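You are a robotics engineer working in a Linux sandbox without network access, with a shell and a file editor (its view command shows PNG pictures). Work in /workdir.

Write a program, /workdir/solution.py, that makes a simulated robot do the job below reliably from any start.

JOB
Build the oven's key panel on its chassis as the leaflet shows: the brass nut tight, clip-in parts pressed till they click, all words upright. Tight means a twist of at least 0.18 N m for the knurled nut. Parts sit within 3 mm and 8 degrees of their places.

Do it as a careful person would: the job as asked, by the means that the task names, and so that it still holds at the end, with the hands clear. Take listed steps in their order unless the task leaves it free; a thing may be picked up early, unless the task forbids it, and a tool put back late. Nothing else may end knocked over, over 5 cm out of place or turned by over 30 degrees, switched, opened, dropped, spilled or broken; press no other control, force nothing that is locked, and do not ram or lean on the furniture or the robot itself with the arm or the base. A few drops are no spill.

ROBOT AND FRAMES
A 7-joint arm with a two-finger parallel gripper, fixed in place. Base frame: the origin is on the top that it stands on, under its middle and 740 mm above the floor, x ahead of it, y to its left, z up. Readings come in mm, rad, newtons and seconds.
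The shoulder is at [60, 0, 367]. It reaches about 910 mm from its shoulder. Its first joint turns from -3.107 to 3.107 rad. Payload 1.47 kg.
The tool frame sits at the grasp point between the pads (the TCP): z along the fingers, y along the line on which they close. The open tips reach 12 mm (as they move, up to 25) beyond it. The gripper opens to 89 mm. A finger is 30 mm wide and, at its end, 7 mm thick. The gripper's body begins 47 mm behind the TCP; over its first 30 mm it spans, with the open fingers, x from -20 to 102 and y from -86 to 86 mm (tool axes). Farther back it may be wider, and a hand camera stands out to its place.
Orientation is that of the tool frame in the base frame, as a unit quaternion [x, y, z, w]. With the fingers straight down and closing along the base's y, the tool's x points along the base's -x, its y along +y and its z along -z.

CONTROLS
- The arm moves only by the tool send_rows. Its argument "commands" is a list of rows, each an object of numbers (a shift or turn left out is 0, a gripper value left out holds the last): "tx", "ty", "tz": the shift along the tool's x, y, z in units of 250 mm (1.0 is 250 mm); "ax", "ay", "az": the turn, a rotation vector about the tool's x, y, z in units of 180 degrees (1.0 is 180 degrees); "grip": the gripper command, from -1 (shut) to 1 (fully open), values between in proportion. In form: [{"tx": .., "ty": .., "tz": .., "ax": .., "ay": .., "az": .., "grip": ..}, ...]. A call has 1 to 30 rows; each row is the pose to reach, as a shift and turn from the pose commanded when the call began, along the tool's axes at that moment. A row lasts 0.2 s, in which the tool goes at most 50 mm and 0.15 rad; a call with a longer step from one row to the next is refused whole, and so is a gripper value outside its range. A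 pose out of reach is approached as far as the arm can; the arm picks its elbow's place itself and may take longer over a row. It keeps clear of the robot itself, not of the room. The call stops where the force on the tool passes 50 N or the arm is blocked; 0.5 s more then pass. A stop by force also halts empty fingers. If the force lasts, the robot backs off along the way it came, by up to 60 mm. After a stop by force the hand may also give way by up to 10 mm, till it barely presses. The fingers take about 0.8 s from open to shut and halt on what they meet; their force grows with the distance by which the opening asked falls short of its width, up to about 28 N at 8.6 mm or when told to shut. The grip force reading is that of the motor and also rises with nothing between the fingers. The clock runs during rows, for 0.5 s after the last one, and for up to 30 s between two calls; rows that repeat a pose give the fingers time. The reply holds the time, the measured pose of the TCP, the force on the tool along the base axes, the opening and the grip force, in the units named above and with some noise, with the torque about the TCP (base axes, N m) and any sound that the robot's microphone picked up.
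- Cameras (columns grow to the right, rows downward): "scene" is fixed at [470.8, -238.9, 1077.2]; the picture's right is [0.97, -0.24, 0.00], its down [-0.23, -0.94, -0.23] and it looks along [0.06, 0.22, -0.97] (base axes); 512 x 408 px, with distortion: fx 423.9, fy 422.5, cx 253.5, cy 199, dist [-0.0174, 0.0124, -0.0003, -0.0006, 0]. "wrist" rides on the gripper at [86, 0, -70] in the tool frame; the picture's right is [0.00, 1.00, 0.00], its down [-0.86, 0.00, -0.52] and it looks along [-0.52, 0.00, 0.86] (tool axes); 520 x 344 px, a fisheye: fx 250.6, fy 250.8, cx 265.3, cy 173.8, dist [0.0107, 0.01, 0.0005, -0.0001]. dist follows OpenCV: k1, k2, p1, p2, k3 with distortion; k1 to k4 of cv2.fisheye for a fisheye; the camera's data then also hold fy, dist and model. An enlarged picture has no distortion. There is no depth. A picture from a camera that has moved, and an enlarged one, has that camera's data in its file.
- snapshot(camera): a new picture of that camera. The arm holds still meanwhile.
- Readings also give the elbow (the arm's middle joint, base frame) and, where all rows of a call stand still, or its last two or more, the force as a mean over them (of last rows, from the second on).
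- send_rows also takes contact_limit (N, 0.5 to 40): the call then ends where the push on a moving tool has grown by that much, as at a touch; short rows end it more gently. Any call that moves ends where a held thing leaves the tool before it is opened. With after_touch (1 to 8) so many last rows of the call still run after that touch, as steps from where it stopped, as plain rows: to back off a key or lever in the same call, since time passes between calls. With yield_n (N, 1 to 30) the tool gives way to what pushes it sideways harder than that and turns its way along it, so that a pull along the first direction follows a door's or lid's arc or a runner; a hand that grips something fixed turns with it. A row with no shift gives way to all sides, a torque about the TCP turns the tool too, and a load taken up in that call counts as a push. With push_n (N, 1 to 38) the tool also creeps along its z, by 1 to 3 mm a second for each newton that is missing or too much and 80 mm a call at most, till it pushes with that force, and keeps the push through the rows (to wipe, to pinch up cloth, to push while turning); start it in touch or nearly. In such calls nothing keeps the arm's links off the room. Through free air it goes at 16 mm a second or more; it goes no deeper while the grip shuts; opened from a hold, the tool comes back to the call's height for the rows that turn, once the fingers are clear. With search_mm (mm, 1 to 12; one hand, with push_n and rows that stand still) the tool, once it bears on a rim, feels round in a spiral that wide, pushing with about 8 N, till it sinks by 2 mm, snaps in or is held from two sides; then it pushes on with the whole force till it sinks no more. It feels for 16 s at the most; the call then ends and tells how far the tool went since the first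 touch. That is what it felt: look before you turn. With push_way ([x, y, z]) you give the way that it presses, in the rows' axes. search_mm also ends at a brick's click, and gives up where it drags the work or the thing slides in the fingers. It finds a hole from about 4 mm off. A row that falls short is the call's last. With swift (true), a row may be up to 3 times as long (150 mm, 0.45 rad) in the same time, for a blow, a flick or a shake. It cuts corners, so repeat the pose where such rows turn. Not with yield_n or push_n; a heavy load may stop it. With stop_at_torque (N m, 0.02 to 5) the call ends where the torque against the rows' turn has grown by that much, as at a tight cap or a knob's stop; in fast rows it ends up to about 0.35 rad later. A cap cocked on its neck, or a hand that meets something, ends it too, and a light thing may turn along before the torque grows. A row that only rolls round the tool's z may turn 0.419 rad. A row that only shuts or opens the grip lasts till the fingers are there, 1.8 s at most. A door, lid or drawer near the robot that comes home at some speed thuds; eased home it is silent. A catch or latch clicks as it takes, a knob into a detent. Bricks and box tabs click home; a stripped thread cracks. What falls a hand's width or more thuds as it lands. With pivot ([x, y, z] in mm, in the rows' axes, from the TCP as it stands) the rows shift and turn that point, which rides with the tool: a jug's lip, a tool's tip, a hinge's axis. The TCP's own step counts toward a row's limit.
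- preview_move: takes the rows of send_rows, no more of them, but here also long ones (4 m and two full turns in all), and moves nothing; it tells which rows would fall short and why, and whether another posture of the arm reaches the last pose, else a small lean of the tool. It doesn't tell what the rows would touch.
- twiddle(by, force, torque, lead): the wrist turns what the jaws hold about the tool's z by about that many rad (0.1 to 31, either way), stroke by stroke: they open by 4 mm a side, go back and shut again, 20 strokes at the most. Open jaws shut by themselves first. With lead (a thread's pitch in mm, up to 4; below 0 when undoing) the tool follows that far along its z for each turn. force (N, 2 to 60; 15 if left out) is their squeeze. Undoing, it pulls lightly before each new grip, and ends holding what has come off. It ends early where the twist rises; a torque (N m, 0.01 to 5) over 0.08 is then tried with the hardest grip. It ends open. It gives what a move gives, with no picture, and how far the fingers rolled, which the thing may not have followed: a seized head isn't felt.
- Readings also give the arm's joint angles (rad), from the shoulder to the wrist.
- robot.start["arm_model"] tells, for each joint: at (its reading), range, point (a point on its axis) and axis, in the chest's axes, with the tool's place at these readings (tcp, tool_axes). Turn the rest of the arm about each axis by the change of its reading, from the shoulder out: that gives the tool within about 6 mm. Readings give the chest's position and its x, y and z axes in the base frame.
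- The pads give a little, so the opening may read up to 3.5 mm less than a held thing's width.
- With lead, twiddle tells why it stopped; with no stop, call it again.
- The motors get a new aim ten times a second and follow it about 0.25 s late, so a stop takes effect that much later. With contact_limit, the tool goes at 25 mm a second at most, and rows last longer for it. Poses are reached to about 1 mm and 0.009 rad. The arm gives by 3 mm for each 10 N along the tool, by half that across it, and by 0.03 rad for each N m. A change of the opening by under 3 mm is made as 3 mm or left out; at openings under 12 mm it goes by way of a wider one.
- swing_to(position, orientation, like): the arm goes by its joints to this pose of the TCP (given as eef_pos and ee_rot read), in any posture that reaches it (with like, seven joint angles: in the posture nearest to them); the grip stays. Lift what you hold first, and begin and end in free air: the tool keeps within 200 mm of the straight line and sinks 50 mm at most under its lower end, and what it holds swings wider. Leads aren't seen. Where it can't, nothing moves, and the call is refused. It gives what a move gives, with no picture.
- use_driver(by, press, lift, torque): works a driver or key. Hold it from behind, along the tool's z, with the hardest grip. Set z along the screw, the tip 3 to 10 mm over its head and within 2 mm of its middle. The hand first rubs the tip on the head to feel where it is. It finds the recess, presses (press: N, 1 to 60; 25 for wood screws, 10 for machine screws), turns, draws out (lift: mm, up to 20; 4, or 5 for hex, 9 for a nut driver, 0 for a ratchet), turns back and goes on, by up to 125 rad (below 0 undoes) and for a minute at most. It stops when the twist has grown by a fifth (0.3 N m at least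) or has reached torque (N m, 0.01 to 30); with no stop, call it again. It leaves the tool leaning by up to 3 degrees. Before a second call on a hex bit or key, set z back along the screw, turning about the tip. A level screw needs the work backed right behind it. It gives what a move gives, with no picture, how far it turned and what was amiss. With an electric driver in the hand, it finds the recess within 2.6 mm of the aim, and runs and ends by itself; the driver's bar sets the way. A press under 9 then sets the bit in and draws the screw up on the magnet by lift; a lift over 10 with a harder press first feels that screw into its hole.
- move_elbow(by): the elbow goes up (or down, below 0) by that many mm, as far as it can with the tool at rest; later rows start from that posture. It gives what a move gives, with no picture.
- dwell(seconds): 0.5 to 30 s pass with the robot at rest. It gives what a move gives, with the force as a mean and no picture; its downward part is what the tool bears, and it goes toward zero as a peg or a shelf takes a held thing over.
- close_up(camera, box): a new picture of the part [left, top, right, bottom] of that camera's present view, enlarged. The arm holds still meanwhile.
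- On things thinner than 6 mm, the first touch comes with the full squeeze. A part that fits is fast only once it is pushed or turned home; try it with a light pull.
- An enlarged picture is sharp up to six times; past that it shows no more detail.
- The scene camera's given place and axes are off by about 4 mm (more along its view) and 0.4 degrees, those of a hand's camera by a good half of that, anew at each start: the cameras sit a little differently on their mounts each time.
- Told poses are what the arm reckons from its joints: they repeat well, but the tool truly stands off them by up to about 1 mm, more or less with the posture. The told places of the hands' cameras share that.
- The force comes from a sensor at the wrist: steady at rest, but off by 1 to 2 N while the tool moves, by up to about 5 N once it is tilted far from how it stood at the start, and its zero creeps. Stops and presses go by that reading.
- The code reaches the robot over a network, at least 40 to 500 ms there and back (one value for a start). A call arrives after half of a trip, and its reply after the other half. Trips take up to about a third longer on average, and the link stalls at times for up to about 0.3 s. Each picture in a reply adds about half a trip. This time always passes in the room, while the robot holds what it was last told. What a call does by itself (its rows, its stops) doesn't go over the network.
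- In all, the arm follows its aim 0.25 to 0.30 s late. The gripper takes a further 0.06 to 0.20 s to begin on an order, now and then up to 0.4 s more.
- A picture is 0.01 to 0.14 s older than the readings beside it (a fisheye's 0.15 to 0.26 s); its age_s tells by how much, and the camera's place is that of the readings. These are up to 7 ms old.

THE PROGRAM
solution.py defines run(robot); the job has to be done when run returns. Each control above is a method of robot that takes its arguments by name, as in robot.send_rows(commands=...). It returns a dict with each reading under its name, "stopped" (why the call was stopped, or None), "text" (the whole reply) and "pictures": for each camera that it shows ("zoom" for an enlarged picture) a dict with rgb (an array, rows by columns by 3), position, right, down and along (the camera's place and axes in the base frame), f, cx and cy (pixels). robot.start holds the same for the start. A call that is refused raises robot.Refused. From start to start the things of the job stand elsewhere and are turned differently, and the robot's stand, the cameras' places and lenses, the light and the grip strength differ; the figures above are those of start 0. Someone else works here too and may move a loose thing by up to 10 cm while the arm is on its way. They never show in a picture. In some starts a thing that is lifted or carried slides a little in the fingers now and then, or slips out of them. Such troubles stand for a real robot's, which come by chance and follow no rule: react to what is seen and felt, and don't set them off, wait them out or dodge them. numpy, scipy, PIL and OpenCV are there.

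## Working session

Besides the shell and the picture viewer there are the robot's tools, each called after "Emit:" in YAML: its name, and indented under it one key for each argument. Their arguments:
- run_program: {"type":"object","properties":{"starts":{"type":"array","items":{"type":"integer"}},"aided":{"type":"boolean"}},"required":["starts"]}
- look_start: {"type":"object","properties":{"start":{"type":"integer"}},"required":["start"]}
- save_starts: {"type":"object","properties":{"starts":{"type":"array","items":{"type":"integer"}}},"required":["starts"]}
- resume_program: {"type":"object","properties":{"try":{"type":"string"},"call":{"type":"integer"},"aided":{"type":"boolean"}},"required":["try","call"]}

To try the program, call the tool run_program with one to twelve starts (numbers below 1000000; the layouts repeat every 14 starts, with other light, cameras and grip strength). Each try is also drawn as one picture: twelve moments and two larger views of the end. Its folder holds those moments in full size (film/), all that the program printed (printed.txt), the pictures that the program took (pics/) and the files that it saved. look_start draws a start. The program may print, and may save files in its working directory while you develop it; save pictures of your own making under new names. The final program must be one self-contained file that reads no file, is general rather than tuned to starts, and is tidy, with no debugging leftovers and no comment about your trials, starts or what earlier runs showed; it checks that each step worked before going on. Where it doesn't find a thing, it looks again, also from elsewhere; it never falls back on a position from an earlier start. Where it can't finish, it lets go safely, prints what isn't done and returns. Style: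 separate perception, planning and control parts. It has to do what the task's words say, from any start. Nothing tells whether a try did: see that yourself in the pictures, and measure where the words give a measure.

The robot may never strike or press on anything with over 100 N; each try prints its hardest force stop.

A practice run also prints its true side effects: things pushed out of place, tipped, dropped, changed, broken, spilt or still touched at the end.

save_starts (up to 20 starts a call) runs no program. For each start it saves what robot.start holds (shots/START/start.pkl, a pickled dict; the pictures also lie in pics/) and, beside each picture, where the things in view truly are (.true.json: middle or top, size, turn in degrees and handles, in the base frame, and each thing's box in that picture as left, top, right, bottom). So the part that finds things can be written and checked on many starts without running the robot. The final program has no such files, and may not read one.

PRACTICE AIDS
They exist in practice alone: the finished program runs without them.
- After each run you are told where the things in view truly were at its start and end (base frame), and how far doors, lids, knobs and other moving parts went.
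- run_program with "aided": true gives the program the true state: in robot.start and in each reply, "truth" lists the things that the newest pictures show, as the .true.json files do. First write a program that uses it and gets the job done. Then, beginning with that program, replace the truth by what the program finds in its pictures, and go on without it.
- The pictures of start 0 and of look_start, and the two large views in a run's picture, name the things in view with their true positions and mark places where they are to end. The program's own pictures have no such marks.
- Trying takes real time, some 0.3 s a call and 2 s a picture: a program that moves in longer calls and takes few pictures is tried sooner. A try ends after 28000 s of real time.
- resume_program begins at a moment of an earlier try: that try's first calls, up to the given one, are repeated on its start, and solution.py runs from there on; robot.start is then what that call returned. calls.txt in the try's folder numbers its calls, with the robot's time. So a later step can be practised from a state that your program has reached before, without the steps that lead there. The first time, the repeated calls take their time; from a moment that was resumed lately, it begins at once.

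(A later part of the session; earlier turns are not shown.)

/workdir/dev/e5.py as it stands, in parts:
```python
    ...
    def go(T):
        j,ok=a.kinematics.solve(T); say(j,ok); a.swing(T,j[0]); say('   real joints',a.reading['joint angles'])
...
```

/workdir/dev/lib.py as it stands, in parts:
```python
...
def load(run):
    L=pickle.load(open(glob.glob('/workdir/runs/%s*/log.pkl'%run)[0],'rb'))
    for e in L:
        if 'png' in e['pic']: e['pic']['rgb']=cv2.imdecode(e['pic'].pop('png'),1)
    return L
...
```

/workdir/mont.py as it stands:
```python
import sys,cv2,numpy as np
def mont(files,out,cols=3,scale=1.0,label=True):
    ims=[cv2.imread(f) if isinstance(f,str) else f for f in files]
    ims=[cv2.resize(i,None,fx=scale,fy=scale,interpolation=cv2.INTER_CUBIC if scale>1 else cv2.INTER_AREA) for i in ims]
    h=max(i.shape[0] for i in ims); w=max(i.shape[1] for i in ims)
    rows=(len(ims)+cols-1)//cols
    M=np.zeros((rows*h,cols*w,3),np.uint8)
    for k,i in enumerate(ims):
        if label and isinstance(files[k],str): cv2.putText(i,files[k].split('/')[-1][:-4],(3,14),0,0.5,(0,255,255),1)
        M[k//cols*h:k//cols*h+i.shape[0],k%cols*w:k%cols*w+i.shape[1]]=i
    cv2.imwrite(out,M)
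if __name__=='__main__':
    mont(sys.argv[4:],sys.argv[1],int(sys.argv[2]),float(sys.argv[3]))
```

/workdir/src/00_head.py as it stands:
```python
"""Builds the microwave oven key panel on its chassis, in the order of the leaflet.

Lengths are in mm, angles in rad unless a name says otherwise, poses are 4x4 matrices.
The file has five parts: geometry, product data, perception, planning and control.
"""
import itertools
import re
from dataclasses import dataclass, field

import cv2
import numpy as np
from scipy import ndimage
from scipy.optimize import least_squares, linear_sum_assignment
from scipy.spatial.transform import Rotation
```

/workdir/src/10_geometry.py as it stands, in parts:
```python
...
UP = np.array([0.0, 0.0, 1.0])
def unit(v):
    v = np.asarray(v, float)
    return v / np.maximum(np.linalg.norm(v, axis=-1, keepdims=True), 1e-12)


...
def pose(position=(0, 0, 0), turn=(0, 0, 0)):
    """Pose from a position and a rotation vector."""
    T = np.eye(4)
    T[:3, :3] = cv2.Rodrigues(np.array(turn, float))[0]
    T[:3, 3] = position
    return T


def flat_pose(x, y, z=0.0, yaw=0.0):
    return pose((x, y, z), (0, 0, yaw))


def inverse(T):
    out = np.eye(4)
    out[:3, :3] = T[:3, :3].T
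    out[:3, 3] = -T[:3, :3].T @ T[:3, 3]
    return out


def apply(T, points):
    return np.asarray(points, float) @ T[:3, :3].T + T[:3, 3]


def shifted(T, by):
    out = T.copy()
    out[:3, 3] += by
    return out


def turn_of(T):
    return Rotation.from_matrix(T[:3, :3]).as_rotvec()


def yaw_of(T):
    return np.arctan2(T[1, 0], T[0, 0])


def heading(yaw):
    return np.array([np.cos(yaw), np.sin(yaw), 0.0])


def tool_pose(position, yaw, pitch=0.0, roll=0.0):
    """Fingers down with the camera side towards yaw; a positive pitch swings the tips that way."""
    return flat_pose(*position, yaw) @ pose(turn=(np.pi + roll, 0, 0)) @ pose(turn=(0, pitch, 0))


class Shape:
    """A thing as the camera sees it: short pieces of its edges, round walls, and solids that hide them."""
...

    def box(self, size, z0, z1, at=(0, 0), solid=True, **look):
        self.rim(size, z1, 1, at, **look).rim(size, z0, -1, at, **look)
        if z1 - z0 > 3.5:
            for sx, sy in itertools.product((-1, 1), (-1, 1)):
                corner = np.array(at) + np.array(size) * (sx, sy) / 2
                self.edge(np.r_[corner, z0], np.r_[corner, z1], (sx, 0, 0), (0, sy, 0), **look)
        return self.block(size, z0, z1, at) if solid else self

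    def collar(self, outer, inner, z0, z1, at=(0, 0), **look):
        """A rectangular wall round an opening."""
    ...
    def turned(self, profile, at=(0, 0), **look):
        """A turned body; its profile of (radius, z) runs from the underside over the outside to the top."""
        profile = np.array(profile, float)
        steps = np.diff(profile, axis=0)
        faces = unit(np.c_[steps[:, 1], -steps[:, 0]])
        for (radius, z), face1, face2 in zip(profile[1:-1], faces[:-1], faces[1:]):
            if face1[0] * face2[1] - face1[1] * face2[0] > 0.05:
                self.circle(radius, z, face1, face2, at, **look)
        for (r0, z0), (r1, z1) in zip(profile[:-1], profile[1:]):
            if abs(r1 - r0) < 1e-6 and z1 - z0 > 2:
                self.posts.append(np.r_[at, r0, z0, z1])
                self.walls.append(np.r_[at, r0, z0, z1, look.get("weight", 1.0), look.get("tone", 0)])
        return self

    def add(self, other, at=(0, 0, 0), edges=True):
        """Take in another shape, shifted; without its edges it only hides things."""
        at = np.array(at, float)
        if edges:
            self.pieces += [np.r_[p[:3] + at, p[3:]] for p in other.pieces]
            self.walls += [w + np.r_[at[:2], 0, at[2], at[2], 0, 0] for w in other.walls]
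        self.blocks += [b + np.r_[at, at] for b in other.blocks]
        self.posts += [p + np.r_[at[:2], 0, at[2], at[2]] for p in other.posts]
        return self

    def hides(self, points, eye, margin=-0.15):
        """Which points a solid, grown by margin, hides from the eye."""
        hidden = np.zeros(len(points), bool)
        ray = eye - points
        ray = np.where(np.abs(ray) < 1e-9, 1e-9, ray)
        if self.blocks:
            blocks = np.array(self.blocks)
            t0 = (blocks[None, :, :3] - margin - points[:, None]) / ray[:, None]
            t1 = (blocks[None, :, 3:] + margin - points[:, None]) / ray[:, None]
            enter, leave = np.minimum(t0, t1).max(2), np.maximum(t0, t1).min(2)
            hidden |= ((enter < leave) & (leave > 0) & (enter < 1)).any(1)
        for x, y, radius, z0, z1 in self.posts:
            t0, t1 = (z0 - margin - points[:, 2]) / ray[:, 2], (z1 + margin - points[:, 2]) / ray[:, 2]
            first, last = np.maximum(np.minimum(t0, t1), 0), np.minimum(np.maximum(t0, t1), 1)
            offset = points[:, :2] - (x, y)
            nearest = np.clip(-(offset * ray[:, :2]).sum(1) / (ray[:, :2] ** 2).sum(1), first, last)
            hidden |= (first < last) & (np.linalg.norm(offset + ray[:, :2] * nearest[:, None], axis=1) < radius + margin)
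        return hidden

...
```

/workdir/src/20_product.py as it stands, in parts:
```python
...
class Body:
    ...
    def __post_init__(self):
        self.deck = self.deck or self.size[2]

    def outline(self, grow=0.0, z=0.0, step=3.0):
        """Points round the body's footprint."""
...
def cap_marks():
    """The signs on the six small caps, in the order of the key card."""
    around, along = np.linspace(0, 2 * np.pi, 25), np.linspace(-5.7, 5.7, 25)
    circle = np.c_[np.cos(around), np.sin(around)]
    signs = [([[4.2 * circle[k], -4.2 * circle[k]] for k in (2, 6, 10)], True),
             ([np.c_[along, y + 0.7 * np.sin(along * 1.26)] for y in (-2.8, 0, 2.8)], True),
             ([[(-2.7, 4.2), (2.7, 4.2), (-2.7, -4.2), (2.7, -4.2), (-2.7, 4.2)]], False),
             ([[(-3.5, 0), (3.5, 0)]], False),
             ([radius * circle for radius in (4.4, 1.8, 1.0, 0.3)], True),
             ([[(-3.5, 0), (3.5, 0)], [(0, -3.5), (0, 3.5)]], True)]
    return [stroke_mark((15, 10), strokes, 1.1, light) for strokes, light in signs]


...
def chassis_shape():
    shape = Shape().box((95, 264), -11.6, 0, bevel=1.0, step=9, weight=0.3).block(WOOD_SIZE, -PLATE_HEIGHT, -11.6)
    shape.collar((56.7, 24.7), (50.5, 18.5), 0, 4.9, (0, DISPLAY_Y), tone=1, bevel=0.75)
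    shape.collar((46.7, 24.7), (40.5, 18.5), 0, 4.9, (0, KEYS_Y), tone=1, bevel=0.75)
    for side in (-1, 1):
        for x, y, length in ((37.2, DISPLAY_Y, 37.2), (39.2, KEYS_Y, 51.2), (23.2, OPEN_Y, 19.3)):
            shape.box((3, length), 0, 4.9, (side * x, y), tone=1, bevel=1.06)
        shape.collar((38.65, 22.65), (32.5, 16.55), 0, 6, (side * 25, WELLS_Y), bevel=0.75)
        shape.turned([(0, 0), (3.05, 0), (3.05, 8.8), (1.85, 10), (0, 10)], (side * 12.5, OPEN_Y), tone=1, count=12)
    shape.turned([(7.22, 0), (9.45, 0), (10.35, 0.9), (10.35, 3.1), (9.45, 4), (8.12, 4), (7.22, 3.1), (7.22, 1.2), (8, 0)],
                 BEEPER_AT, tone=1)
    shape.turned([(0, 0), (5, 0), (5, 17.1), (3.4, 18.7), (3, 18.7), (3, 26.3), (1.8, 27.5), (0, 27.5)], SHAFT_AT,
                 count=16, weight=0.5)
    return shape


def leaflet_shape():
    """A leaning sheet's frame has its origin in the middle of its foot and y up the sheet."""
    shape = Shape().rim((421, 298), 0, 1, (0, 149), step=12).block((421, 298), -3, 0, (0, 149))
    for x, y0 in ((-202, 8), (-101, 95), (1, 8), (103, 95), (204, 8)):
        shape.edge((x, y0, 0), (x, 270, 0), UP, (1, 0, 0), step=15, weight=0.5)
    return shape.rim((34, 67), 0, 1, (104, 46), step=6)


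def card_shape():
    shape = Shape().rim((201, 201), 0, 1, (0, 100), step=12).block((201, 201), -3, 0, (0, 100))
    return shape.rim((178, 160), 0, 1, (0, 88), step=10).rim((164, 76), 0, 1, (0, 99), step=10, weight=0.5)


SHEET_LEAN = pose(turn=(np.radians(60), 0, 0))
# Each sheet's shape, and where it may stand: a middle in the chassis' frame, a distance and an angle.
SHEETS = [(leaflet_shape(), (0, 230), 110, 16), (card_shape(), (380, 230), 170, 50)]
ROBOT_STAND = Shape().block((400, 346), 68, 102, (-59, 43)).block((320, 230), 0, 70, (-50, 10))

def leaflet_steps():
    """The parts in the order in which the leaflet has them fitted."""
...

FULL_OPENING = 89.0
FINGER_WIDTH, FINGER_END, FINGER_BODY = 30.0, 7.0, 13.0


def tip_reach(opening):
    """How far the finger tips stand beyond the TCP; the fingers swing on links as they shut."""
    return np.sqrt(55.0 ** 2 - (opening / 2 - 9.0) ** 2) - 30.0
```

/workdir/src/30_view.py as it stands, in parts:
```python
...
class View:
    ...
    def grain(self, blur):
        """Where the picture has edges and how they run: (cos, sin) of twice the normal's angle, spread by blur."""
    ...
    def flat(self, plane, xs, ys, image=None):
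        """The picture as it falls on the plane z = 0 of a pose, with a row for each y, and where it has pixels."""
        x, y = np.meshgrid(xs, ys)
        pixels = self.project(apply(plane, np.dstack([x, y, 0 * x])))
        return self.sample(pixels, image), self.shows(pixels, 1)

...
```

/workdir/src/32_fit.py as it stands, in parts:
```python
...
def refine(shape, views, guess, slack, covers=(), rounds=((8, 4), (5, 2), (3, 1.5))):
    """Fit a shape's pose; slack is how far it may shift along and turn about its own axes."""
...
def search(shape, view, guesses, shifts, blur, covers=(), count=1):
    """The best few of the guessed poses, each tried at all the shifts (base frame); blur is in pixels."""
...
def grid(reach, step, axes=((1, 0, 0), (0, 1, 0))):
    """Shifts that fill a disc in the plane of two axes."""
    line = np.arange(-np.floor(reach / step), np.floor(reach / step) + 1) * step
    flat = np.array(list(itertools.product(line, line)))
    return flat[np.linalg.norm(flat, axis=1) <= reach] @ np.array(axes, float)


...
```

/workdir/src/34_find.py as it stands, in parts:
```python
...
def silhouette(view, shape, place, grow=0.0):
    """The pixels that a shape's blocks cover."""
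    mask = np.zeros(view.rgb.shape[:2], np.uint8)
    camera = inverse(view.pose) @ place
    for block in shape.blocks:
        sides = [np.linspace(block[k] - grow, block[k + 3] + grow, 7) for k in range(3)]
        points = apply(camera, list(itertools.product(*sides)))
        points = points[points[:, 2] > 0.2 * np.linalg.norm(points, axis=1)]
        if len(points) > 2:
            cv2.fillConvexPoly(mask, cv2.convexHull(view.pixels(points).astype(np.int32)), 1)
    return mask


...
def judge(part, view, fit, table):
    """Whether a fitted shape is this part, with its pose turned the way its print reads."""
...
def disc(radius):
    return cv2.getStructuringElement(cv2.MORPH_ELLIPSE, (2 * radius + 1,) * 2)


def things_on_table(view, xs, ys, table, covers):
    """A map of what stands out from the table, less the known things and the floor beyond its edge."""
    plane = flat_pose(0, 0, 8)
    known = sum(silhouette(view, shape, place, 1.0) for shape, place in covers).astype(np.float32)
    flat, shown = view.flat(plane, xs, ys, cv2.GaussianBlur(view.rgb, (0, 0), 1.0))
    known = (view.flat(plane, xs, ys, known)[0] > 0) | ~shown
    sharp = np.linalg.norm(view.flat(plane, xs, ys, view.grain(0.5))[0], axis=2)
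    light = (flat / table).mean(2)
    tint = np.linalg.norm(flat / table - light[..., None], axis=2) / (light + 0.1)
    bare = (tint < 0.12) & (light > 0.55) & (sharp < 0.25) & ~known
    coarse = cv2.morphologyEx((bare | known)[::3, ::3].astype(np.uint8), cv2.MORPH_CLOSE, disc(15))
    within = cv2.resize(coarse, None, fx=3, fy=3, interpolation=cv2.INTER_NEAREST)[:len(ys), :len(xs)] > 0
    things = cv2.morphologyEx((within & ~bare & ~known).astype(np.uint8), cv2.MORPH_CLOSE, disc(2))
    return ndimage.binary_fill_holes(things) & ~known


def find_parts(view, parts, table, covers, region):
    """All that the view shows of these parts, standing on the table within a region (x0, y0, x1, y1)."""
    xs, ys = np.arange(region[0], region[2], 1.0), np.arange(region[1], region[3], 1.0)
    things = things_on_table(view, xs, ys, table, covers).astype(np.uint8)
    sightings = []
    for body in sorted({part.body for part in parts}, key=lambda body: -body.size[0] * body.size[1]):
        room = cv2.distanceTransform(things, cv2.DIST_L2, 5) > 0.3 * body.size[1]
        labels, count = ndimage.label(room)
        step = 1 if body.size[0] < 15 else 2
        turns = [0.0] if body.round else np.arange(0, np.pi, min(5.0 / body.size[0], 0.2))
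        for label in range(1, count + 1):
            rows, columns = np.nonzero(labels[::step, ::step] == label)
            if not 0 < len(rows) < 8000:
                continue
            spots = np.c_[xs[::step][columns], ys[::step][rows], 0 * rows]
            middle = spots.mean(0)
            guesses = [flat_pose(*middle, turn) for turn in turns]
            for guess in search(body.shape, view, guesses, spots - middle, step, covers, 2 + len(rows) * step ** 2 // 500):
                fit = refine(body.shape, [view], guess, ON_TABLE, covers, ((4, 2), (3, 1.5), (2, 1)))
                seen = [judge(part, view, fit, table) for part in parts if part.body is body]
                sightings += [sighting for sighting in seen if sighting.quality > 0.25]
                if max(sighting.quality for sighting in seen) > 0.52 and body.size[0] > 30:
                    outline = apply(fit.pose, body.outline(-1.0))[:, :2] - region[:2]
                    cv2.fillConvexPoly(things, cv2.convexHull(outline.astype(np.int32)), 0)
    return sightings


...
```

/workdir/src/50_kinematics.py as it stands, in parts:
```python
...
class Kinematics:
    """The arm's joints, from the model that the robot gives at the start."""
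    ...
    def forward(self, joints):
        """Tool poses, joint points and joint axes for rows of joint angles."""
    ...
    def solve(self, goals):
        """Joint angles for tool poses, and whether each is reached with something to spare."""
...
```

View /workdir/v/b.png

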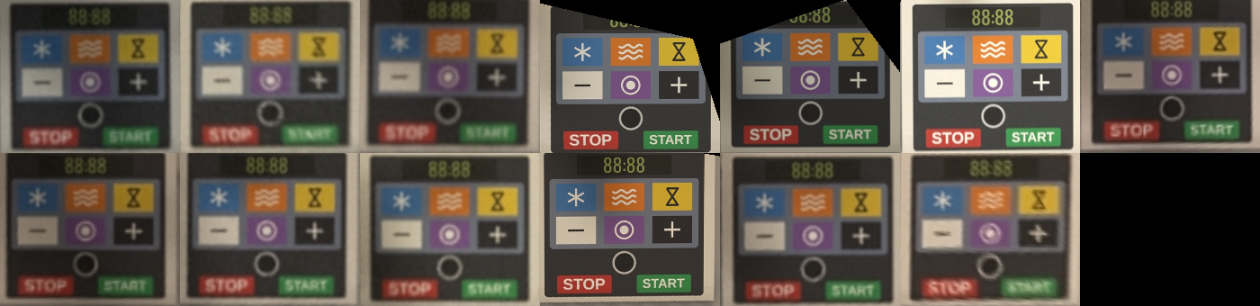

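```bash
cd /workdir && python3 - <<'E'
import re
def sub(f,a,b,n=1):
    s=open(f).read(); assert a in s,(f,a); open(f,'w').write(s.replace(a,b,n))
sub('src/20_product.py','y + 0.7 * np.sin(along * 1.26)','y - 0.7 * np.sin(along * 1.15)')
sub('src/20_product.py','.block((421, 298), -3, 0, (0, 149))','.block((421, 298), -100, 0, (0, 149))')
sub('src/20_product.py','.block((201, 201), -3, 0, (0, 100))','.block((201, 201), -100, 0, (0, 100))')
sub('src/20_product.py','''        shape.collar((38.65''','''        for y in (-90, 90):
            shape.block((22, 25), -11.6, 1.5, (side * 58.6, y))
        shape.collar((38.65''')
sub('src/20_product.py','.block((320, 230), 0, 70, (-50, 10))','.block((320, 230), 0, 70, (-50, 10)).post(72, 100, 440, (60, 0))')
sub('src/10_geometry.py','''    def box(self, size''','''    def post(self, radius, z0, z1, at=(0, 0)):
        self.posts.append(np.r_[at, radius, z0, z1])
        return self

    def box(self, size''')
sub('src/10_geometry.py','self.posts.append(np.r_[at, r0, z0, z1])','self.post(r0, z0, z1, at)')
s=open('src/10_geometry.py').read()
a=s.index('    def add(self, other'); b=s.index('    def hides(')
s=s[:a]+'''    @cached_property
    def bounds(self):
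        """The lowest and the highest corner of the box round all solids."""
        boxes = np.array(self.blocks + [(x - r, y - r, z0, x + r, y + r, z1) for x, y, r, z0, z1 in self.posts])
        return boxes[:, :3].min(0), boxes[:, 3:].max(0)

    def gap(self, points):
        """The distance of each point from the nearest solid; below zero inside one."""
        outside = [np.maximum(block[:3] - points, points - block[3:]) for block in self.blocks]
        outside += [np.c_[np.hypot(*(points[:, :2] - (x, y)).T) - radius, np.maximum(z0 - points[:, 2], points[:, 2] - z1)]
                    for x, y, radius, z0, z1 in self.posts]
        return np.min([np.linalg.norm(np.maximum(out, 0), axis=1) + np.minimum(out.max(1), 0) for out in outside], axis=0)

    def skin(self, step):
        """Points all over the faces of the blocks."""
        points = []
        for block in self.blocks:
            lines = [np.linspace(low, high, int((high - low) / step) + 2) for low, high in zip(block[:3], block[3:])]
            filled = np.stack(np.meshgrid(*lines), -1).reshape(-1, 3)
            points.append(filled[((filled == block[:3]) | (filled == block[3:])).any(1)])
        return np.concatenate(points)

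'''+s[b:]
s=s.replace('''        hidden = np.zeros(len(points), bool)
        ray = eye - points
        ray = np.where(np.abs(ray) < 1e-9, 1e-9, ray)
        if self.blocks:
            blocks = np.array(self.blocks)
            t0 = (blocks[None, :, :3] - margin - points[:, None]) / ray[:, None]
            t1 = (blocks[None, :, 3:] + margin - points[:, None]) / ray[:, None]
            enter, leave = np.minimum(t0, t1).max(2), np.maximum(t0, t1).min(2)
            hidden |= ((enter < leave) & (leave > 0) & (enter < 1)).any(1)
''','''        ray = eye - points
        ray = np.where(np.abs(ray) < 1e-9, 1e-9, ray)

        def crosses(blocks):
            t0 = (blocks[None, :, :3] - margin - points[:, None]) / ray[:, None]
            t1 = (blocks[None, :, 3:] + margin - points[:, None]) / ray[:, None]
            enter, leave = np.minimum(t0, t1).max(2), np.maximum(t0, t1).min(2)
            return ((enter < leave) & (leave > 0) & (enter < 1)).any(1)

        hidden = np.zeros(len(points), bool)
        if not crosses(np.concatenate(self.bounds)[None]).any():
            return hidden
        if self.blocks:
            hidden |= crosses(np.array(self.blocks))
''')
open('src/10_geometry.py','w').write(s)
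sub('src/00_head.py','from dataclasses import dataclass, field','from dataclasses import dataclass, field\nfrom functools import cached_property')
sub('src/34_find.py','''    known = (view.flat(plane, xs, ys, known)[0] > 0) | ~shown
''','''    known = (view.flat(plane, xs, ys, known)[0] > 0) & shown
''')
sub('src/34_find.py','(sharp < 0.25) & ~known','(sharp < 0.25) & ~known & shown')
sub('src/34_find.py','''    return ndimage.binary_fill_holes(things) & ~known''','''    return ndimage.binary_fill_holes(things) & ~known & shown''')
sub('src/34_find.py','''    for block in shape.blocks:
        sides''','''    for block in shape.blocks + [(x - r, y - r, z0, x + r, y + r, z1) for x, y, r, z0, z1 in shape.posts]:
        sides''')
sub('src/34_find.py','''                if max(sighting.quality for sighting in seen) > 0.52 and body.size[0] > 30:''','''                if max(sighting.quality for sighting in seen) > (0.52 if body.size[0] > 30 else 0.65):''')
s=open('src/20_product.py').read()
s=s[:s.index('FINGER_WIDTH, FINGER_END')]+'''

def tip_reach(opening):
    """How far the finger tips stand beyond the TCP; the fingers swing on links as they shut."""
    return np.sqrt(55.0 ** 2 - (opening / 2 - 9.0) ** 2) - 30.0


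def finger_shape(opening):
    shape, tip = Shape(), tip_reach(opening)
    for side, (width, thickness, back, front) in itertools.product((-1, 1), ((30, 7, 38, 0), (18, 13, 38, 10))):
        shape.block((width, thickness), tip - back, tip - front, (0, side * (opening + thickness) / 2))
    return shape


def palm_shape(opening):
    """The fingers' links, the gripper's body and the camera."""
    shape, tip = Shape(), tip_reach(opening)
    for side in (-1, 1):
        shape.block((36, 21), tip - 52, tip - 38, (0, side * (opening + 21) / 2))
    shape.block((40, opening + 84), -110, tip - 52).block((85, 90), -110, -47, (62.5, 0))
    return shape.block((84, 120), -200, -77)
'''
open('src/20_product.py','w').write(s)
E
python3 dev/t7.py 2>&1 | cut -c1-330
```

```text
Traceback (most recent call last):
  File "/workdir/dev/t7.py", line 15, in <module>
    sights+=find_parts(v,parts,table,covers,reg)
            ~~~~~~~~~~^^^^^^^^^^^^^^^^^^^^^^^^^^
  File "/workdir/src/34_find.py", line 143, in find_parts
    for guess in search(body.shape, view, guesses, spots - middle, step, covers, 2 + len(rows) * step ** 2 // 500):
                 ~~~~~~^^^^^^^^^^^^^^^^^^^^^^^^^^^^^^^^^^^^^^^^^^^^^^^^^^^^^^^^^^^^^^^^^^^^^^^^^^^^^^^^^^^^^^^^^^^
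  File "/workdir/src/32_fit.py", line 66, in search
    edges, _ = edges_in_sight(shape, guess, view, covers)
               ~~~~~~~~~~~~~~^^^^^^^^^^^^^^^^^^^^^^^^^^^^
  File "/workdir/src/32_fit.py", line 12, in edges_in_sight
    edges = shape.seen_from(apply(inverse(T), view.pose[:3, 3]))
  File "/workdir/src/10_geometry.py", line 208, in seen_from
    weight = weight * ~self.hides(points, eye)
                       ~~~~~~~~~~^^^^^^^^^^^^^
  File "/workdir/src/10_geometry.py", line 174, in hides
    if not crosses(np.concatenate(self.bounds)[None]).any():
                                  ^^^^^^^^^^^
  File "/workdir/src/10_geometry.py", line 144, in bounds
    return boxes[:, :3].min(0), boxes[:, 3:].max(0)
           ~~~~~^^^^^^^
IndexError: too many indices for array: array is 1-dimensional, but 2 were indexed
```

```bash
cd /workdir && cat > dev/ed.py <<'E'
def sub(f,a,b,n=1):
    f=f if '/' in f else [x for x in __import__('glob').glob('/workdir/src/%s*'%f)][0]
    s=open(f).read(); assert a in s,(f,a); open(f,'w').write(s.replace(a,b,n))
def between(f,a,b,new):
    f=f if '/' in f else [x for x in __import__('glob').glob('/workdir/src/%s*'%f)][0]
    s=open(f).read(); i=s.index(a); j=s.index(b,i) if b else len(s); open(f,'w').write(s[:i]+new+s[j:])
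E
python3 - <<'E'
exec(open('/workdir/dev/ed.py').read())
sub('10','if not crosses(np.concatenate(self.bounds)[None]).any():','if not (self.blocks or self.posts) or not crosses(np.concatenate(self.bounds)[None]).any():')
sub('20','''        self.deck = self.deck or self.size[2]
''','''        self.deck = self.deck or self.size[2]
        self.solid = Shape().post(self.size[0] / 2, 0, self.size[2]) if self.round else self.shape
''')
E
python3 dev/t7.py 2>&1 | cut -c1-530
```

```text
_start3 17.2s [124.14 123.08 116.72] ['illegible purple cap 0.59', 'illegible START key 0.31'] stray [('left spring', np.float64(0.42), array([332., 139.]))]
start14 14.0s [151.44 146.13 132.11] ['illegible black cap 0.39', 'WRONG black cap 29 -4 q0.39', 'illegible OPEN key 0.53'] stray [('white cap', np.float64(0.41), array([725.,  60.]))]
start15 22.8s [122.88 115.37 104.96] ['MISSING blue cap', 'illegible orange cap 0.37', 'MISSING START key'] stray [('left spring', np.float64(0.39), array([626.,  83.]))]
start16 14.9s [153.59 147.48 134.71] [] stray [('white cap', np.float64(0.47), array([383.,  56.]))]
start18 15.8s [132.91 129.71 119.47] ['illegible OPEN key 0.29'] stray [('left spring', np.float64(0.4), array([773.,  71.]))]
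start19 25.5s [185.5  180.27 166.24] ['illegible START key 0.51'] stray [('left spring', np.float64(0.42), array([321.,  55.]))]
start20 15.4s [137.95 127.32 118.91] ['illegible display board 0.44'] stray [('black cap', np.float64(0.4), array([825.,  66.]))]
start21 13.1s [131.67 121.06 109.22] ['MISSING START key'] stray [('left spring', np.float64(0.42), array([767.,  76.]))]
start22 12.8s [133.   124.8  113.33] ['MISSING scale ring'] stray [('left spring', np.float64(0.42), array([826., 136.]))]
start23 17.3s [158.38 150.14 133.38] [] stray [('left spring', np.float64(0.43), array([294.,  68.]))]
start25 16.9s [163.41 151.19 135.24] ['MISSING switch board'] stray [('black cap', np.float64(0.48), array([ 232., -178.]))]
start26 15.1s [125.04 116.97 106.82] [] stray [('left spring', np.float64(0.39), array([617., 102.]))]
start27 18.4s [132.24 120.52 107.71] [] stray [('left spring', np.float64(0.44), array([747., -24.]))]
{'beeper': ((0.48), (0.57)), 'switch board': ((0.6), (0.77)), 'display board': ((0.44), (0.72)), 'scale ring': ((0.49), (0.54)), 'left spring': ((0.51), (0.58)), 'right spring': ((0.43), (0.54)), 'knurled nut': ((0.48), (0.58)), 'key frame': ((0.61), (0.75)), 'display cover': ((0.62), (0.81)), 'blue cap': ((0.74), (0.82)), 'orange cap': ((0.37), (0.86)), 'yellow cap': ((0.33), (0.88)), 'white cap': ((0.68), (0.89)), 'purple cap': ((0.52), (0.74)), 'black cap': ((0.39), (0.82)), 'START key': ((0.31), (0.78)), 'STOP key': ((0.
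```

```bash
cd /workdir && python3 - <<'E'
exec(open('/workdir/dev/ed.py').read())
between('34','    known = (view.flat(plane','def find_parts','''    known = (view.flat(plane, xs, ys, known)[0] > 0) | ~shown
    sharp = np.linalg.norm(view.flat(plane, xs, ys, view.grain(0.5))[0], axis=2)
    light = (flat / table).mean(2)
    tint = np.linalg.norm(flat / table - light[..., None], axis=2) / (light + 0.1)
    bare = (tint < 0.12) & (light > 0.55) & (sharp < 0.25) & ~known
    coarse = cv2.morphologyEx((bare | known)[::3, ::3].astype(np.uint8), cv2.MORPH_CLOSE, disc(15))
    within = cv2.resize(coarse, None, fx=3, fy=3, interpolation=cv2.INTER_NEAREST)[:len(ys), :len(xs)] > 0
    things = cv2.morphologyEx((within & ~bare & ~known).astype(np.uint8), cv2.MORPH_CLOSE, disc(2))
    labels, _ = ndimage.label(cv2.morphologyEx((ndimage.binary_fill_holes(things) & ~known).astype(np.uint8), cv2.MORPH_OPEN, disc(2)))
    along_border = np.bincount(labels[shown & ~ndimage.binary_erosion(shown)], minlength=labels.max() + 1)
    return (labels > 0) & (along_border[labels] < 150)


''')
E
python3 dev/t7.py 2>&1 | cut -c1-230 | sed 's/np.float64//g'
```

```text
_start3 15.0s [124.14 123.08 116.72] ['illegible purple cap 0.59', 'illegible START key 0.31'] stray [('left spring', (0.42), array([332., 139.]))]
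start14 15.4s [151.44 146.13 132.11] ['illegible black cap 0.48', 'WRONG black cap 7 -5 q0.48', 'illegible OPEN key 0.53'] stray [('white cap', (0.41), array([725.,  60.]))]
start15 14.5s [122.88 115.37 104.96] ['illegible orange cap 0.37'] stray [('left spring', (0.39), array([626.,  83.]))]
start16 13.7s [153.59 147.48 134.71] [] stray [('white cap', (0.47), array([383.,  56.]))]
start18 13.0s [132.91 129.71 119.47] ['MISSING OPEN key'] stray [('left spring', (0.4), array([773.,  71.]))]
start19 17.1s [185.5  180.27 166.24] ['illegible START key 0.51'] stray [('left spring', (0.42), array([321.,  55.]))]
start20 13.8s [137.95 127.32 118.91] ['illegible display board 0.44'] stray [('black cap', (0.4), array([825.,  66.]))]
start21 14.8s [131.67 121.06 109.22] [] stray [('left spring', (0.42), array([767.,  76.]))]
start22 13.2s [133.   124.8  113.33] [] stray [('left spring', (0.42), array([826., 136.]))]
start23 16.3s [158.38 150.14 133.38] [] stray [('left spring', (0.43), array([294.,  68.]))]
start25 15.1s [163.41 151.19 135.24] ['MISSING switch board'] stray [('black cap', (0.48), array([ 232., -178.]))]
start26 13.9s [125.04 116.97 106.82] [] stray [('left spring', (0.39), array([617., 102.]))]
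start27 17.4s [132.24 120.52 107.71] [] stray [('left spring', (0.44), array([747., -24.]))]
{'beeper': ((0.48), (0.57)), 'switch board': ((0.6), (0.77)), 'display board': ((0.44), (0.73)), 'scale ring': ((0.49), (0.54)), 'left spring': ((0.51), (0.58)), 'right spring': ((0.43), (0.54)), 'knurled nut': ((0.48), (0.58)), '
```

```bash
cd /workdir && cat > src/36_track.py <<'E'


def pixels_per_mm(view, point):
    return view.focal[0] / max(apply(inverse(view.pose), point)[2], 1.0)


def track(shape, view, guess, reach, turns, slack, covers, axes=((1, 0, 0), (0, 1, 0))):
    """Fit a shape that lies within reach of a guess, in the plane of two axes and with one of a few turns."""
    scale = pixels_per_mm(view, guess[:3, 3])
    step = max(reach / 9, 1.5 / scale)
    guesses = [guess @ pose(turn=turn) for turn in turns]
    rounds = ((max(4, 1.2 * step * scale), 3), (4, 2), (3, 1.5))
    fits = [refine(shape, [view], start, slack, covers, rounds)
            for start in search(shape, view, guesses, grid(reach, step, axes), round(0.7 * step * scale), covers, 2)]
    return max(fits, key=lambda fit: fit.score)


def sight_on_table(part, view, guess, table, covers):
    """A closer sight of a part that is thought to stand at the guessed pose."""
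    turns = [(0, 0, 0)] if part.body.round else [(0, 0, turn) for turn in np.radians(np.arange(-9, 10, 3))]
    fit = track(part.body.shape, view, guess, 8, turns, (2, 2, 0.2, 0.002, 0.002, 0.05), covers)
    fit.pose = flat_pose(*fit.pose[:2, 3], 0, yaw_of(fit.pose))
    return judge(part, view, fit, table)


@dataclass
class Scene:
    """What is known of the bench."""
    chassis: np.ndarray
    table: np.ndarray                              # its colour
    fixtures: list                                 # (shape, pose) of what is never moved
    loose: dict = field(default_factory=dict)      # poses of the parts on the table
    fitted: dict = field(default_factory=dict)     # poses of the parts on the chassis

    def things(self, but=None):
        parts = {**self.loose, **self.fitted}
        return ([(CHASSIS, self.chassis)] + self.fixtures
                + [(part.body.solid, place) for part, place in parts.items() if part is not but])

    def seat(self, part):
        return self.chassis @ flat_pose(*part.seat, part.turn)
E
cat > src/52_plan.py <<'E'


STANDOFF = 75.0    # how far back along the fingers a reach begins and ends


def clearance(things, points, pads, reach=12.0):
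    """For each row of points, how far it keeps from the things, less each point's pad; reach at the most."""
    pads = np.broadcast_to(pads, points.shape[:-1])
    gaps = np.minimum(points[..., 2] - pads + 3.0, reach)
    grow, low, high = reach + pads.max(), points.min((0, 1)), points.max((0, 1))
    for shape, place in things:
        corners = apply(place, list(itertools.product(*zip(*shape.bounds))))
        first, last = corners.min(0) - grow, corners.max(0) + grow
        if (first < high).all() and (last > low).all():
            near = points[..., 2] < last[2]
            near[near] = ((points[near] > first) & (points[near] < last)).all(-1)
            if near.any():
                gaps[near] = np.minimum(gaps[near], shape.gap(apply(inverse(place), points[near])) - pads[near])
    return gaps.min(-1)


@lru_cache(maxsize=None)
def hand_points(opening, step):
    """Points over the hand, each with the room that it needs."""
    fingers, palm = finger_shape(opening).skin(step), palm_shape(opening).skin(18.0)
    return np.r_[fingers, palm], np.r_[np.zeros(len(fingers)), np.full(len(palm), 5.0)]


def carried(tools, points):
    return points @ tools[:, :3, :3].transpose(0, 2, 1) + tools[:, None, :3, 3]


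def backed(tool, by):
    return tool @ pose((0, 0, -by))


@dataclass
class Grasp:
    place: np.ndarray    # the part's pose
    hold: np.ndarray     # the tool's pose in the part's frame
    width: float
    opening: float
    direct: bool         # the part can be fitted as it is held
    cost: float

    @property
    def tool(self):
        return self.place @ self.hold


def hold_on(body, across, pitch, offset, tips):
    """A hold across the body's width (0) or length (1), or None where the pads would get too little of it."""
    width, length = body.size[1 - across], body.size[across]
    turn = tool_pose((0, 0, 0), across * np.pi / 2, pitch)
    tip = tip_reach(width)
    height = tips - apply(turn, [(-15, 0, tip), (15, 0, tip)])[:, 2].min()
    pad = apply(turn, list(itertools.product(np.arange(-14, 15.0), [0], tip - np.arange(2.5, 25)))) + height * UP
    pad = pad[pad[:, 2] < body.deck][:, [across, 2]]
    if len(pad) == 0:
        return None
    middle = pad[:, 0].mean() - offset
    bite = pad[np.abs(pad[:, 0] - middle) < (1.5 if body.round else length / 2 - 2)]
    if len(bite) < (8 if body.round else 24) or np.ptp(bite[:, 1]) < 2.0:
        return None
    return shifted(turn, height * UP - middle * heading(across * np.pi / 2))


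@lru_cache(maxsize=None)
def holds_for(body):
    """The ways to hold a body: (hold, width, whether it suits the fitting, cost)."""
    holds = []
    heights = sorted({body.tips, 2.0, max(body.deck - 5.5, 2.0)})
    for across, pitch, offset, tips in itertools.product(
            (0,) if body.round else (0, 1), (0, 15, 25, 35, 45, 55, -12, -20), (0, -4, 4, -8, 8, -12, 12, -16, 16), heights):
        width, hold = body.size[1 - across], hold_on(body, across, np.radians(pitch), offset, tips)
        if hold is not None and width < FULL_OPENING - 4:
            suits = across == 0 and pitch == 0 and abs(offset) <= 4 and tips >= body.tips
            height_cost = 0.4 * abs(tips - body.tips) if suits else 0.15 * tips
            holds.append((hold, width, suits, 0.3 * abs(offset) + abs(pitch) / 12 + height_cost + 0.5 * across))
    return holds


class Planner:
    REGRASP_COST = 10.0

    def __init__(self, kinematics, scene):
        self.kinematics, self.scene = kinematics, scene

    def hand_room(self, tool, opening, things, backs=(0, 12, 28, 50, STANDOFF)):
        """The least clearance of the hand on its way along the fingers to a pose."""
        points, pads = hand_points(round(opening), 3.5)
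        return clearance(things, carried(np.array([backed(tool, by) for by in backs]), points), pads).min()

    def arm_room(self, joints, opening, things, load=()):
        """The clearance of the hand, its load and the forearm for rows of joint angles."""
        tools, centres, _ = self.kinematics.forward(joints)
        points, pads = hand_points(round(opening), 8.0)
        points, pads = np.r_[points, np.reshape(load, (-1, 3))], np.r_[pads, np.zeros(len(load))]
        ends = [centres[:, 3], centres[:, 5], tools[:, :3, 3] - 150 * tools[:, :3, 2]]
        links = np.stack([a + (b - a) * share for a, b in zip(ends, ends[1:]) for share in (0.25, 0.5, 0.75, 1)], 1)
        return np.minimum(clearance(things, carried(tools, points), pads), clearance(things, links, np.full(8, 55.0)))

    def reachable(self, tools):
        """Joint angles at the standoffs of tool poses, and whether the arm gets from there to each pose."""
        joints, within = self.kinematics.solve(np.array([(backed(tool, STANDOFF), tool) for tool in tools]))
        return joints[::2], within[::2] & within[1::2] & (np.abs(joints[::2] - joints[1::2]).max(1) < 1.0)

    def suits_seat(self, part, hold, width):
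        """Whether a part held so can be put home and let go."""
        tool = self.scene.seat(part) @ hold
        return self.hand_room(tool, width + RELEASE, self.scene.things(part), (0,)) > 0.6

    def grasps(self, part, place):
        """Every grasp of a part that stands at a pose, before the room and the arm's reach are considered."""
        turns = np.arange(0, 2 * np.pi, np.pi / 12) - yaw_of(place) if part.body.round else (0, np.pi)
        for hold, width, suits, cost in holds_for(part.body):
            suits = suits and self.suits_seat(part, hold, width)
            for turn, (gap, gap_cost) in itertools.product(turns, ((5, 0), (3, 0.7), (1.8, 2))):
                turned = flat_pose(0, 0, 0, turn)
                direct = suits and not (part.worded and turn)
                frames = (place, turned @ hold) if part.worded else (place @ turned, hold)
                yield Grasp(*frames, width, min(width + 2 * gap, FULL_OPENING), direct,
                            cost + gap_cost + self.REGRASP_COST * (not direct))

    def grasp(self, part, joints_now, barred=()):
        """The best grasp of a loose part, leaving out those like the barred tool poses."""
        things, best = self.scene.things(part), None
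        grasps = sorted(self.grasps(part, self.scene.loose[part]), key=lambda grasp: grasp.cost)
        for first in range(0, len(grasps), 150):
            batch = grasps[first:first + 150]
            if best and batch[0].cost > best.cost:
                break
            for grasp, joints, within in zip(batch, *self.reachable([grasp.tool for grasp in batch])):
                grasp.cost += 0.5 * np.abs(joints - joints_now).max()
                grasp.cost += sum(6.0 * (np.linalg.norm(turn_of(inverse(tool) @ grasp.tool)) < 0.2) for tool in barred)
                if not within or (best and grasp.cost >= best.cost) or self.hand_room(grasp.tool, grasp.opening, things, (0,)) < 0.8:
                    continue
                room = min(self.hand_room(grasp.tool, grasp.opening, things), self.arm_room(joints[None], grasp.opening, things)[0])
                grasp.cost += max(4.0 - room, 0) ** 2
                if room > 0.8 and (not best or grasp.cost < best.cost):
                    best = grasp
        return best

    def rest_place(self, part, grasp):
        """A free spot where a held part can be set down and then taken the way it is fitted."""
        things = self.scene.things(part)
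        spots = apply(self.scene.chassis, list(itertools.product(np.arange(-260, 261, 15.0), np.arange(-125, 141, 15.0), [0])))
        spots[:, 2] = 0
        radius = np.hypot(*part.body.size[:2]) / 2
        room = clearance(things, spots[:, None] + 6 * UP + 100 * UP * [[0], [1]], np.zeros(2), 200.0, floor=False) - radius
        costs = np.linalg.norm(spots - grasp.place[:3, 3], axis=1) / 300 + np.abs(spots[:, 0] - 480) / 200 - np.minimum(room, 40) / 12
        standard = hold_on(part.body, 0, 0.0, 0.0, part.body.tips)
        turns = yaw_of(self.scene.chassis) + np.radians([0, 30, -30, 60, -60, 90, -90, 120, -120, 180])
        for index in [index for index in np.argsort(costs) if room[index] > 10][:60]:
            places = [flat_pose(*spots[index], turn) for turn in turns]
            within = self.reachable([place @ hold for place in places for hold in (grasp.hold, standard)])[1].reshape(-1, 2)
            for place, (puts, takes) in zip(places, within):
                if (puts and (takes or not part.worded) and self.hand_room(place @ grasp.hold, grasp.width + 12, things) > 4
                        and self.hand_room(place @ standard, part.body.size[1] + 10, things) > 4):
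                    return place
        return None

    def route(self, start, goal, opening, things, load=()):
        """Tool poses and joint angles that lead from the start's joint angles to a pose, clear of the things."""
        here = self.kinematics.forward(start[None])[0][0]

        def above(tool, height):
            out = tool[:2, 3] - self.kinematics.points[0, :2]
            spot = tool[:2, 3] + unit(out) * (np.clip(np.linalg.norm(out), 330, 620) - np.linalg.norm(out))
            return shifted(tool, np.r_[spot, max(height, tool[2, 3])] - tool[:3, 3])

        middle = tool_pose(apply(self.scene.chassis, (0, -60, 300)), 0.0)
        ways = [[goal], [above(here, 180), goal], [above(goal, 180), goal], [above(here, 180), above(goal, 180), goal],
                [middle, goal], [above(here, 330), above(goal, 330), goal], [above(here, 250), middle, above(goal, 250), goal]]
        best = (-np.inf, None)
        for way in ways:
            stops, within = self.kinematics.solve(np.array(way))
            if within.all():
                ends = np.r_[[start], stops]
                path = np.concatenate([np.linspace(a, b, int(np.abs(b - a).max() / 0.06) + 2) for a, b in zip(ends, ends[1:])])
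                room = self.arm_room(path, opening, things, load)
                spare = room.min() - min(room[0], room[-1], 10.0)
                if spare > best[0]:
                    best = (spare, list(zip(way, stops)))
                if spare > -1.0:
                    break
        return best[1] if best[0] > -6.0 else None
E
python3 - <<'E'
exec(open('/workdir/dev/ed.py').read())
sub('52','def clearance(things, points, pads, reach=12.0):','def clearance(things, points, pads, reach=12.0, floor=True):')
sub('52','gaps = np.minimum(points[..., 2] - pads + 3.0, reach)','gaps = np.minimum(points[..., 2] - pads + 3.0 if floor else pads + reach, reach)')
sub('00','import cached_property','import cached_property, lru_cache')
sub('20','''SHEET_LEAN = ''','''CHASSIS = chassis_shape()
SHEET_LEAN = ''')
sub('20','''FULL_OPENING = 89.0
''','''FULL_OPENING = 89.0
RELEASE = 4.5    # how much the jaws open to let a fitted part go
''')
E
cat > dev/t9.py <<'E'
exec(open('/workdir/dev/lib.py').read())
import time
NAMES={'scale ring':'scale ring','spring0':'left spring','spring1':'right spring','display board':'display board','display cover':'display cover','switch board':'switch board','key frame':'key frame','thaw key cap':'blue cap','power key cap':'orange cap','timer key cap':'yellow cap','minus key cap':'white cap','plate key cap':'purple cap','plus key cap':'black cap','round beeper':'beeper','knurled nut':'knurled nut','timer knob':'timer knob','stop key cap':'STOP key','start key cap':'START key'}
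start=pickle.load(open(glob.glob('/workdir/shots/*/start.pkl')[0],'rb')); K=Kinematics(start)
parts=leaflet_steps(); P={p.name:p for p in parts}; SC=pickle.load(open('/workdir/dev/scenes.pkl','rb'))
for d,(C,S) in list(SC.items())[1:]:
    if len(sys.argv)>1 and not re.search(sys.argv[1],d): continue
    A=load(d)[0]['all']; sc=Scene(C,None,[(ROBOT_STAND,np.eye(4))]+[(s[0],T) for s,T in zip(SHEETS,S)])
    for k,v in A.items(): sc.loose[P[NAMES[k]]]=flat_pose(*v['centre'][:2],0,np.radians(v['yaw']))
    pl=Planner(K,sc); j=K.solve(tool_pose((500,0,200),0))[0][0]; t=time.time(); msg=[]
    for p in parts:
        if p not in sc.loose: msg.append('-'+p.name); continue
        g=pl.grasp(p,j)
        if g is None: msg.append('NONE '+p.name)
        else:
            r=pl.route(j,backed(g.tool,STANDOFF),g.opening,sc.things())
            if r is None or len(r)>1: msg.append('route %s %s'%(p.name,r and len(r)))
            if g.cost>5:
                s='%s[%s c%.0f p%.0f room %.1f]'%(p.name,'D' if g.direct else 'R',g.cost,np.degrees(np.arcsin(g.tool[2,0])),pl.hand_room(g.tool,g.opening,sc.things(p)))
                if not g.direct and pl.rest_place(p,g) is None: s+=' NOREST'
                msg.append(s)
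        del sc.loose[p]; sc.fitted[p]=sc.seat(p); j=K.solve(backed(sc.seat(p)@hold_on(p.body,0,0,0,p.body.tips),STANDOFF))[0][0]
    print(d[-7:],'%.0fs'%(time.time()-t),'; '.join(m for m in msg if m!='-OPEN key'))
E
ls shots | head -3; python3 dev/t9.py
```

```text
0
1
11
start14 3s switch board[R c12 p-12 room 8.1]; knurled nut[R c12 p15 room 5.6]; display cover[R c12 p-12 room 6.4]; yellow cap[R c12 p15 room 5.0]; black cap[R c15 p0 room 5.3]; -START key; STOP key[R c13 p25 room 5.8]
start15 6s switch board[R c17 p-20 room 3.0]; left spring[R c14 p15 room 3.9]; knurled nut[R c13 p25 room 5.6]; key frame[R c12 p-12 room 7.2]; route display cover 3; purple cap[R c14 p0 room 4.8]; black cap[R c12 p15 room 5.0]; -START key; timer knob[R c12 p15 room 6.0]
start16 5s beeper[R c13 p-12 room 3.8]; display board[D c11 p0 room 1.2]; scale ring[R c12 p15 room 6.3]; right spring[R c12 p-12 room 4.9]; knurled nut[R c12 p15 room 5.6]; key frame[R c16 p-20 room 7.1]; display cover[R c12 p-12 room 6.4]; purple cap[R c12 p15 room 5.0]; black cap[D c10 p0 room 1.1]; -START key; -STOP key
start18 2s route switch board None; switch board[R c22 p-20 room 1.7]; NONE key frame; orange cap[R c12 p-12 room 5.0]; yellow cap[R c13 p25 room 5.3]; purple cap[R c13 p15 room 5.3]; -START key; -STOP key
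start19 2s switch board[R c12 p-12 room 6.6]; NONE display board; right spring[R c12 p-20 room 4.9]; key frame[R c12 p-12 room 7.2]; display cover[R c11 p-12 room 6.4]; -START key; timer knob[R c13 p25 room 6.0]
start20 3s display board[R c12 p0 room 7.8]; right spring[R c23 p-20 room 3.2]; display cover[R c12 p-20 room 3.5]; orange cap[R c14 p35 room 5.3]; purple cap[R c13 p25 room 5.0]; -START key; -STOP key
start21 2s beeper[R c12 p-12 room 5.0]; key frame[R c17 p-20 room 7.1]; -START key; STOP key[R c12 p15 room 5.1]
start22 2s scale ring[R c14 p35 room 6.1]; right spring[R c12 p-12 room 4.9]; display cover[R c12 p-12 room 6.4]; white cap[R c13 p25 room 5.0]; black cap[R c12 p15 room 5.0]; -START key; -STOP key
start23 2s knurled nut[R c13 p25 room 5.6]; blue cap[R c12 p-12 room 5.0]; yellow cap[D c6 p0 room 2.0]; white cap[R c12 p15 room 5.3]; purple cap[R c13 p25 room 4.5]
start25 3s scale ring[R c14 p35 room 6.1]; left spring[R c12 p-12 room 4.9]; knurled nut[R c13 p25 room 5.6]; display cover[R c12 p-12 room 6.4]; blue cap[R c13 p25 room 5.0]; yellow cap[R c14 p0 room 3.6]; purple cap[R c14 p15 room 3.9]; -START key; -STOP key
start26 3s NONE beeper; display board[R c12 p-12 room 7.7]; scale ring[R c14 p35 room 6.1]; NONE key frame; purple cap[R c12 p15 room 5.0]; -START key
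start27 3s NONE left spring; knurled nut[R c14 p35 room 5.5]; white cap[R c16 p55 room 5.0]; purple cap[R c13 p15 room 5.3]; -START key; STOP key[R c13 p25 room 5.1]
```

```bash
cd /workdir && cat > dev/t10.py <<'E'
exec(open('/workdir/dev/lib.py').read())
start=pickle.load(open(glob.glob('/workdir/shots/*/start.pkl')[0],'rb')); K=Kinematics(start)
print(K.limits.T); print(K.points)
for x in (150,170,190,210,230,250,270,290):
    for z in (28,100):
        j,ok=K.solve(tool_pose((x,0,z),0)); print(x,z,j,ok,K.forward(j)[1][0,5],end=' | ')
    print()
for p in (10,20,30,40):
    j,ok=K.solve(tool_pose((170,0,28),2.8,np.radians(p))); print(p,j,ok)
E
python3 dev/t10.py
```

```text
[[-3.05 -2.02 -3.05 -0.05 -3.05 -1.66 -3.05]
 [ 3.05  2.06  3.05  3.16  3.05  3.11  3.05]]
[[  60.1   -0.1  367.1]
 [  60.1   -0.1  367.1]
 [  79.3 -152.6  616.6]
 [ 125.8 -130.3  626.7]
 [ 391.4   86.1  549.3]
 [ 391.4   86.1  549.3]
 [ 444.   140.8  452.3]]
150 28 [[-0.    0.76  0.    3.3  -0.   -0.92  0.  ]] [False] [ 74.12  -0.1  274.76] | 150 100 [[ 0.   -0.79  0.    3.5   0.    0.45  0.  ]] [False] [101.72  -0.08 331.28] | 
170 28 [[-0.    0.6   0.    3.29 -0.   -0.74  0.  ]] [False] [ 94.12  -0.1  274.76] | 170 100 [[ 0.   -1.06  0.    3.5   0.    0.72  0.  ]] [False] [110.18  -0.08 344.35] | 
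190 28 [[-0.    0.49  0.    3.25 -0.   -0.6   0.  ]] [False] [114.12  -0.1  274.76] | 190 100 [[ 0.   -0.96  0.    3.47  0.    0.63  0.  ]] [False] [114.15  -0.09 346.74] | 
210 28 [[-0.    0.42  0.    3.21 -0.   -0.49  0.  ]] [False] [134.12  -0.1  274.76] | 210 100 [[ 0.   -0.59  0.    3.37  0.    0.36  0.  ]] [False] [134.12  -0.08 346.75] | 
230 28 [[-0.    0.38  0.    3.17 -0.   -0.4   0.  ]] [False] [154.12  -0.1  274.76] | 230 100 [[ 0.   -0.42  0.    3.29  0.    0.27 -0.  ]] [False] [154.12  -0.08 346.74] | 
250 28 [[-0.    0.35  0.    3.12 -0.   -0.33  0.  ]] [False] [174.12  -0.1  274.76] | 250 100 [[ 0.   -0.31  0.    3.22  0.    0.23 -0.  ]] [False] [174.12  -0.07 346.75] | 
270 28 [[-0.    0.34  0.    3.06 -0.   -0.26  0.  ]] [ True] [194.12  -0.1  274.76] | 270 100 [[ 0.   -0.23  0.    3.15  0.    0.22  0.  ]] [False] [194.12  -0.07 346.76] | 
290 28 [[-0.    0.34  0.    3.   -0.   -0.2   0.  ]] [ True] [214.12  -0.1  274.76] | 290 100 [[ 0.   -0.16  0.    3.09  0.    0.22  0.  ]] [False] [214.12  -0.07 346.76] | 
10 [[-0.16  0.32  0.    3.23 -0.13 -0.24 -2.83]] [False]
20 [[0.18 0.28 0.   3.05 0.98 0.21 2.67]] [ True]
30 [[-0.07  0.31  0.    2.97  0.36  0.39  3.04]] [False]
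40 [[-0.15  0.41  0.    2.83  0.22  0.6   3.11]] [False]
```

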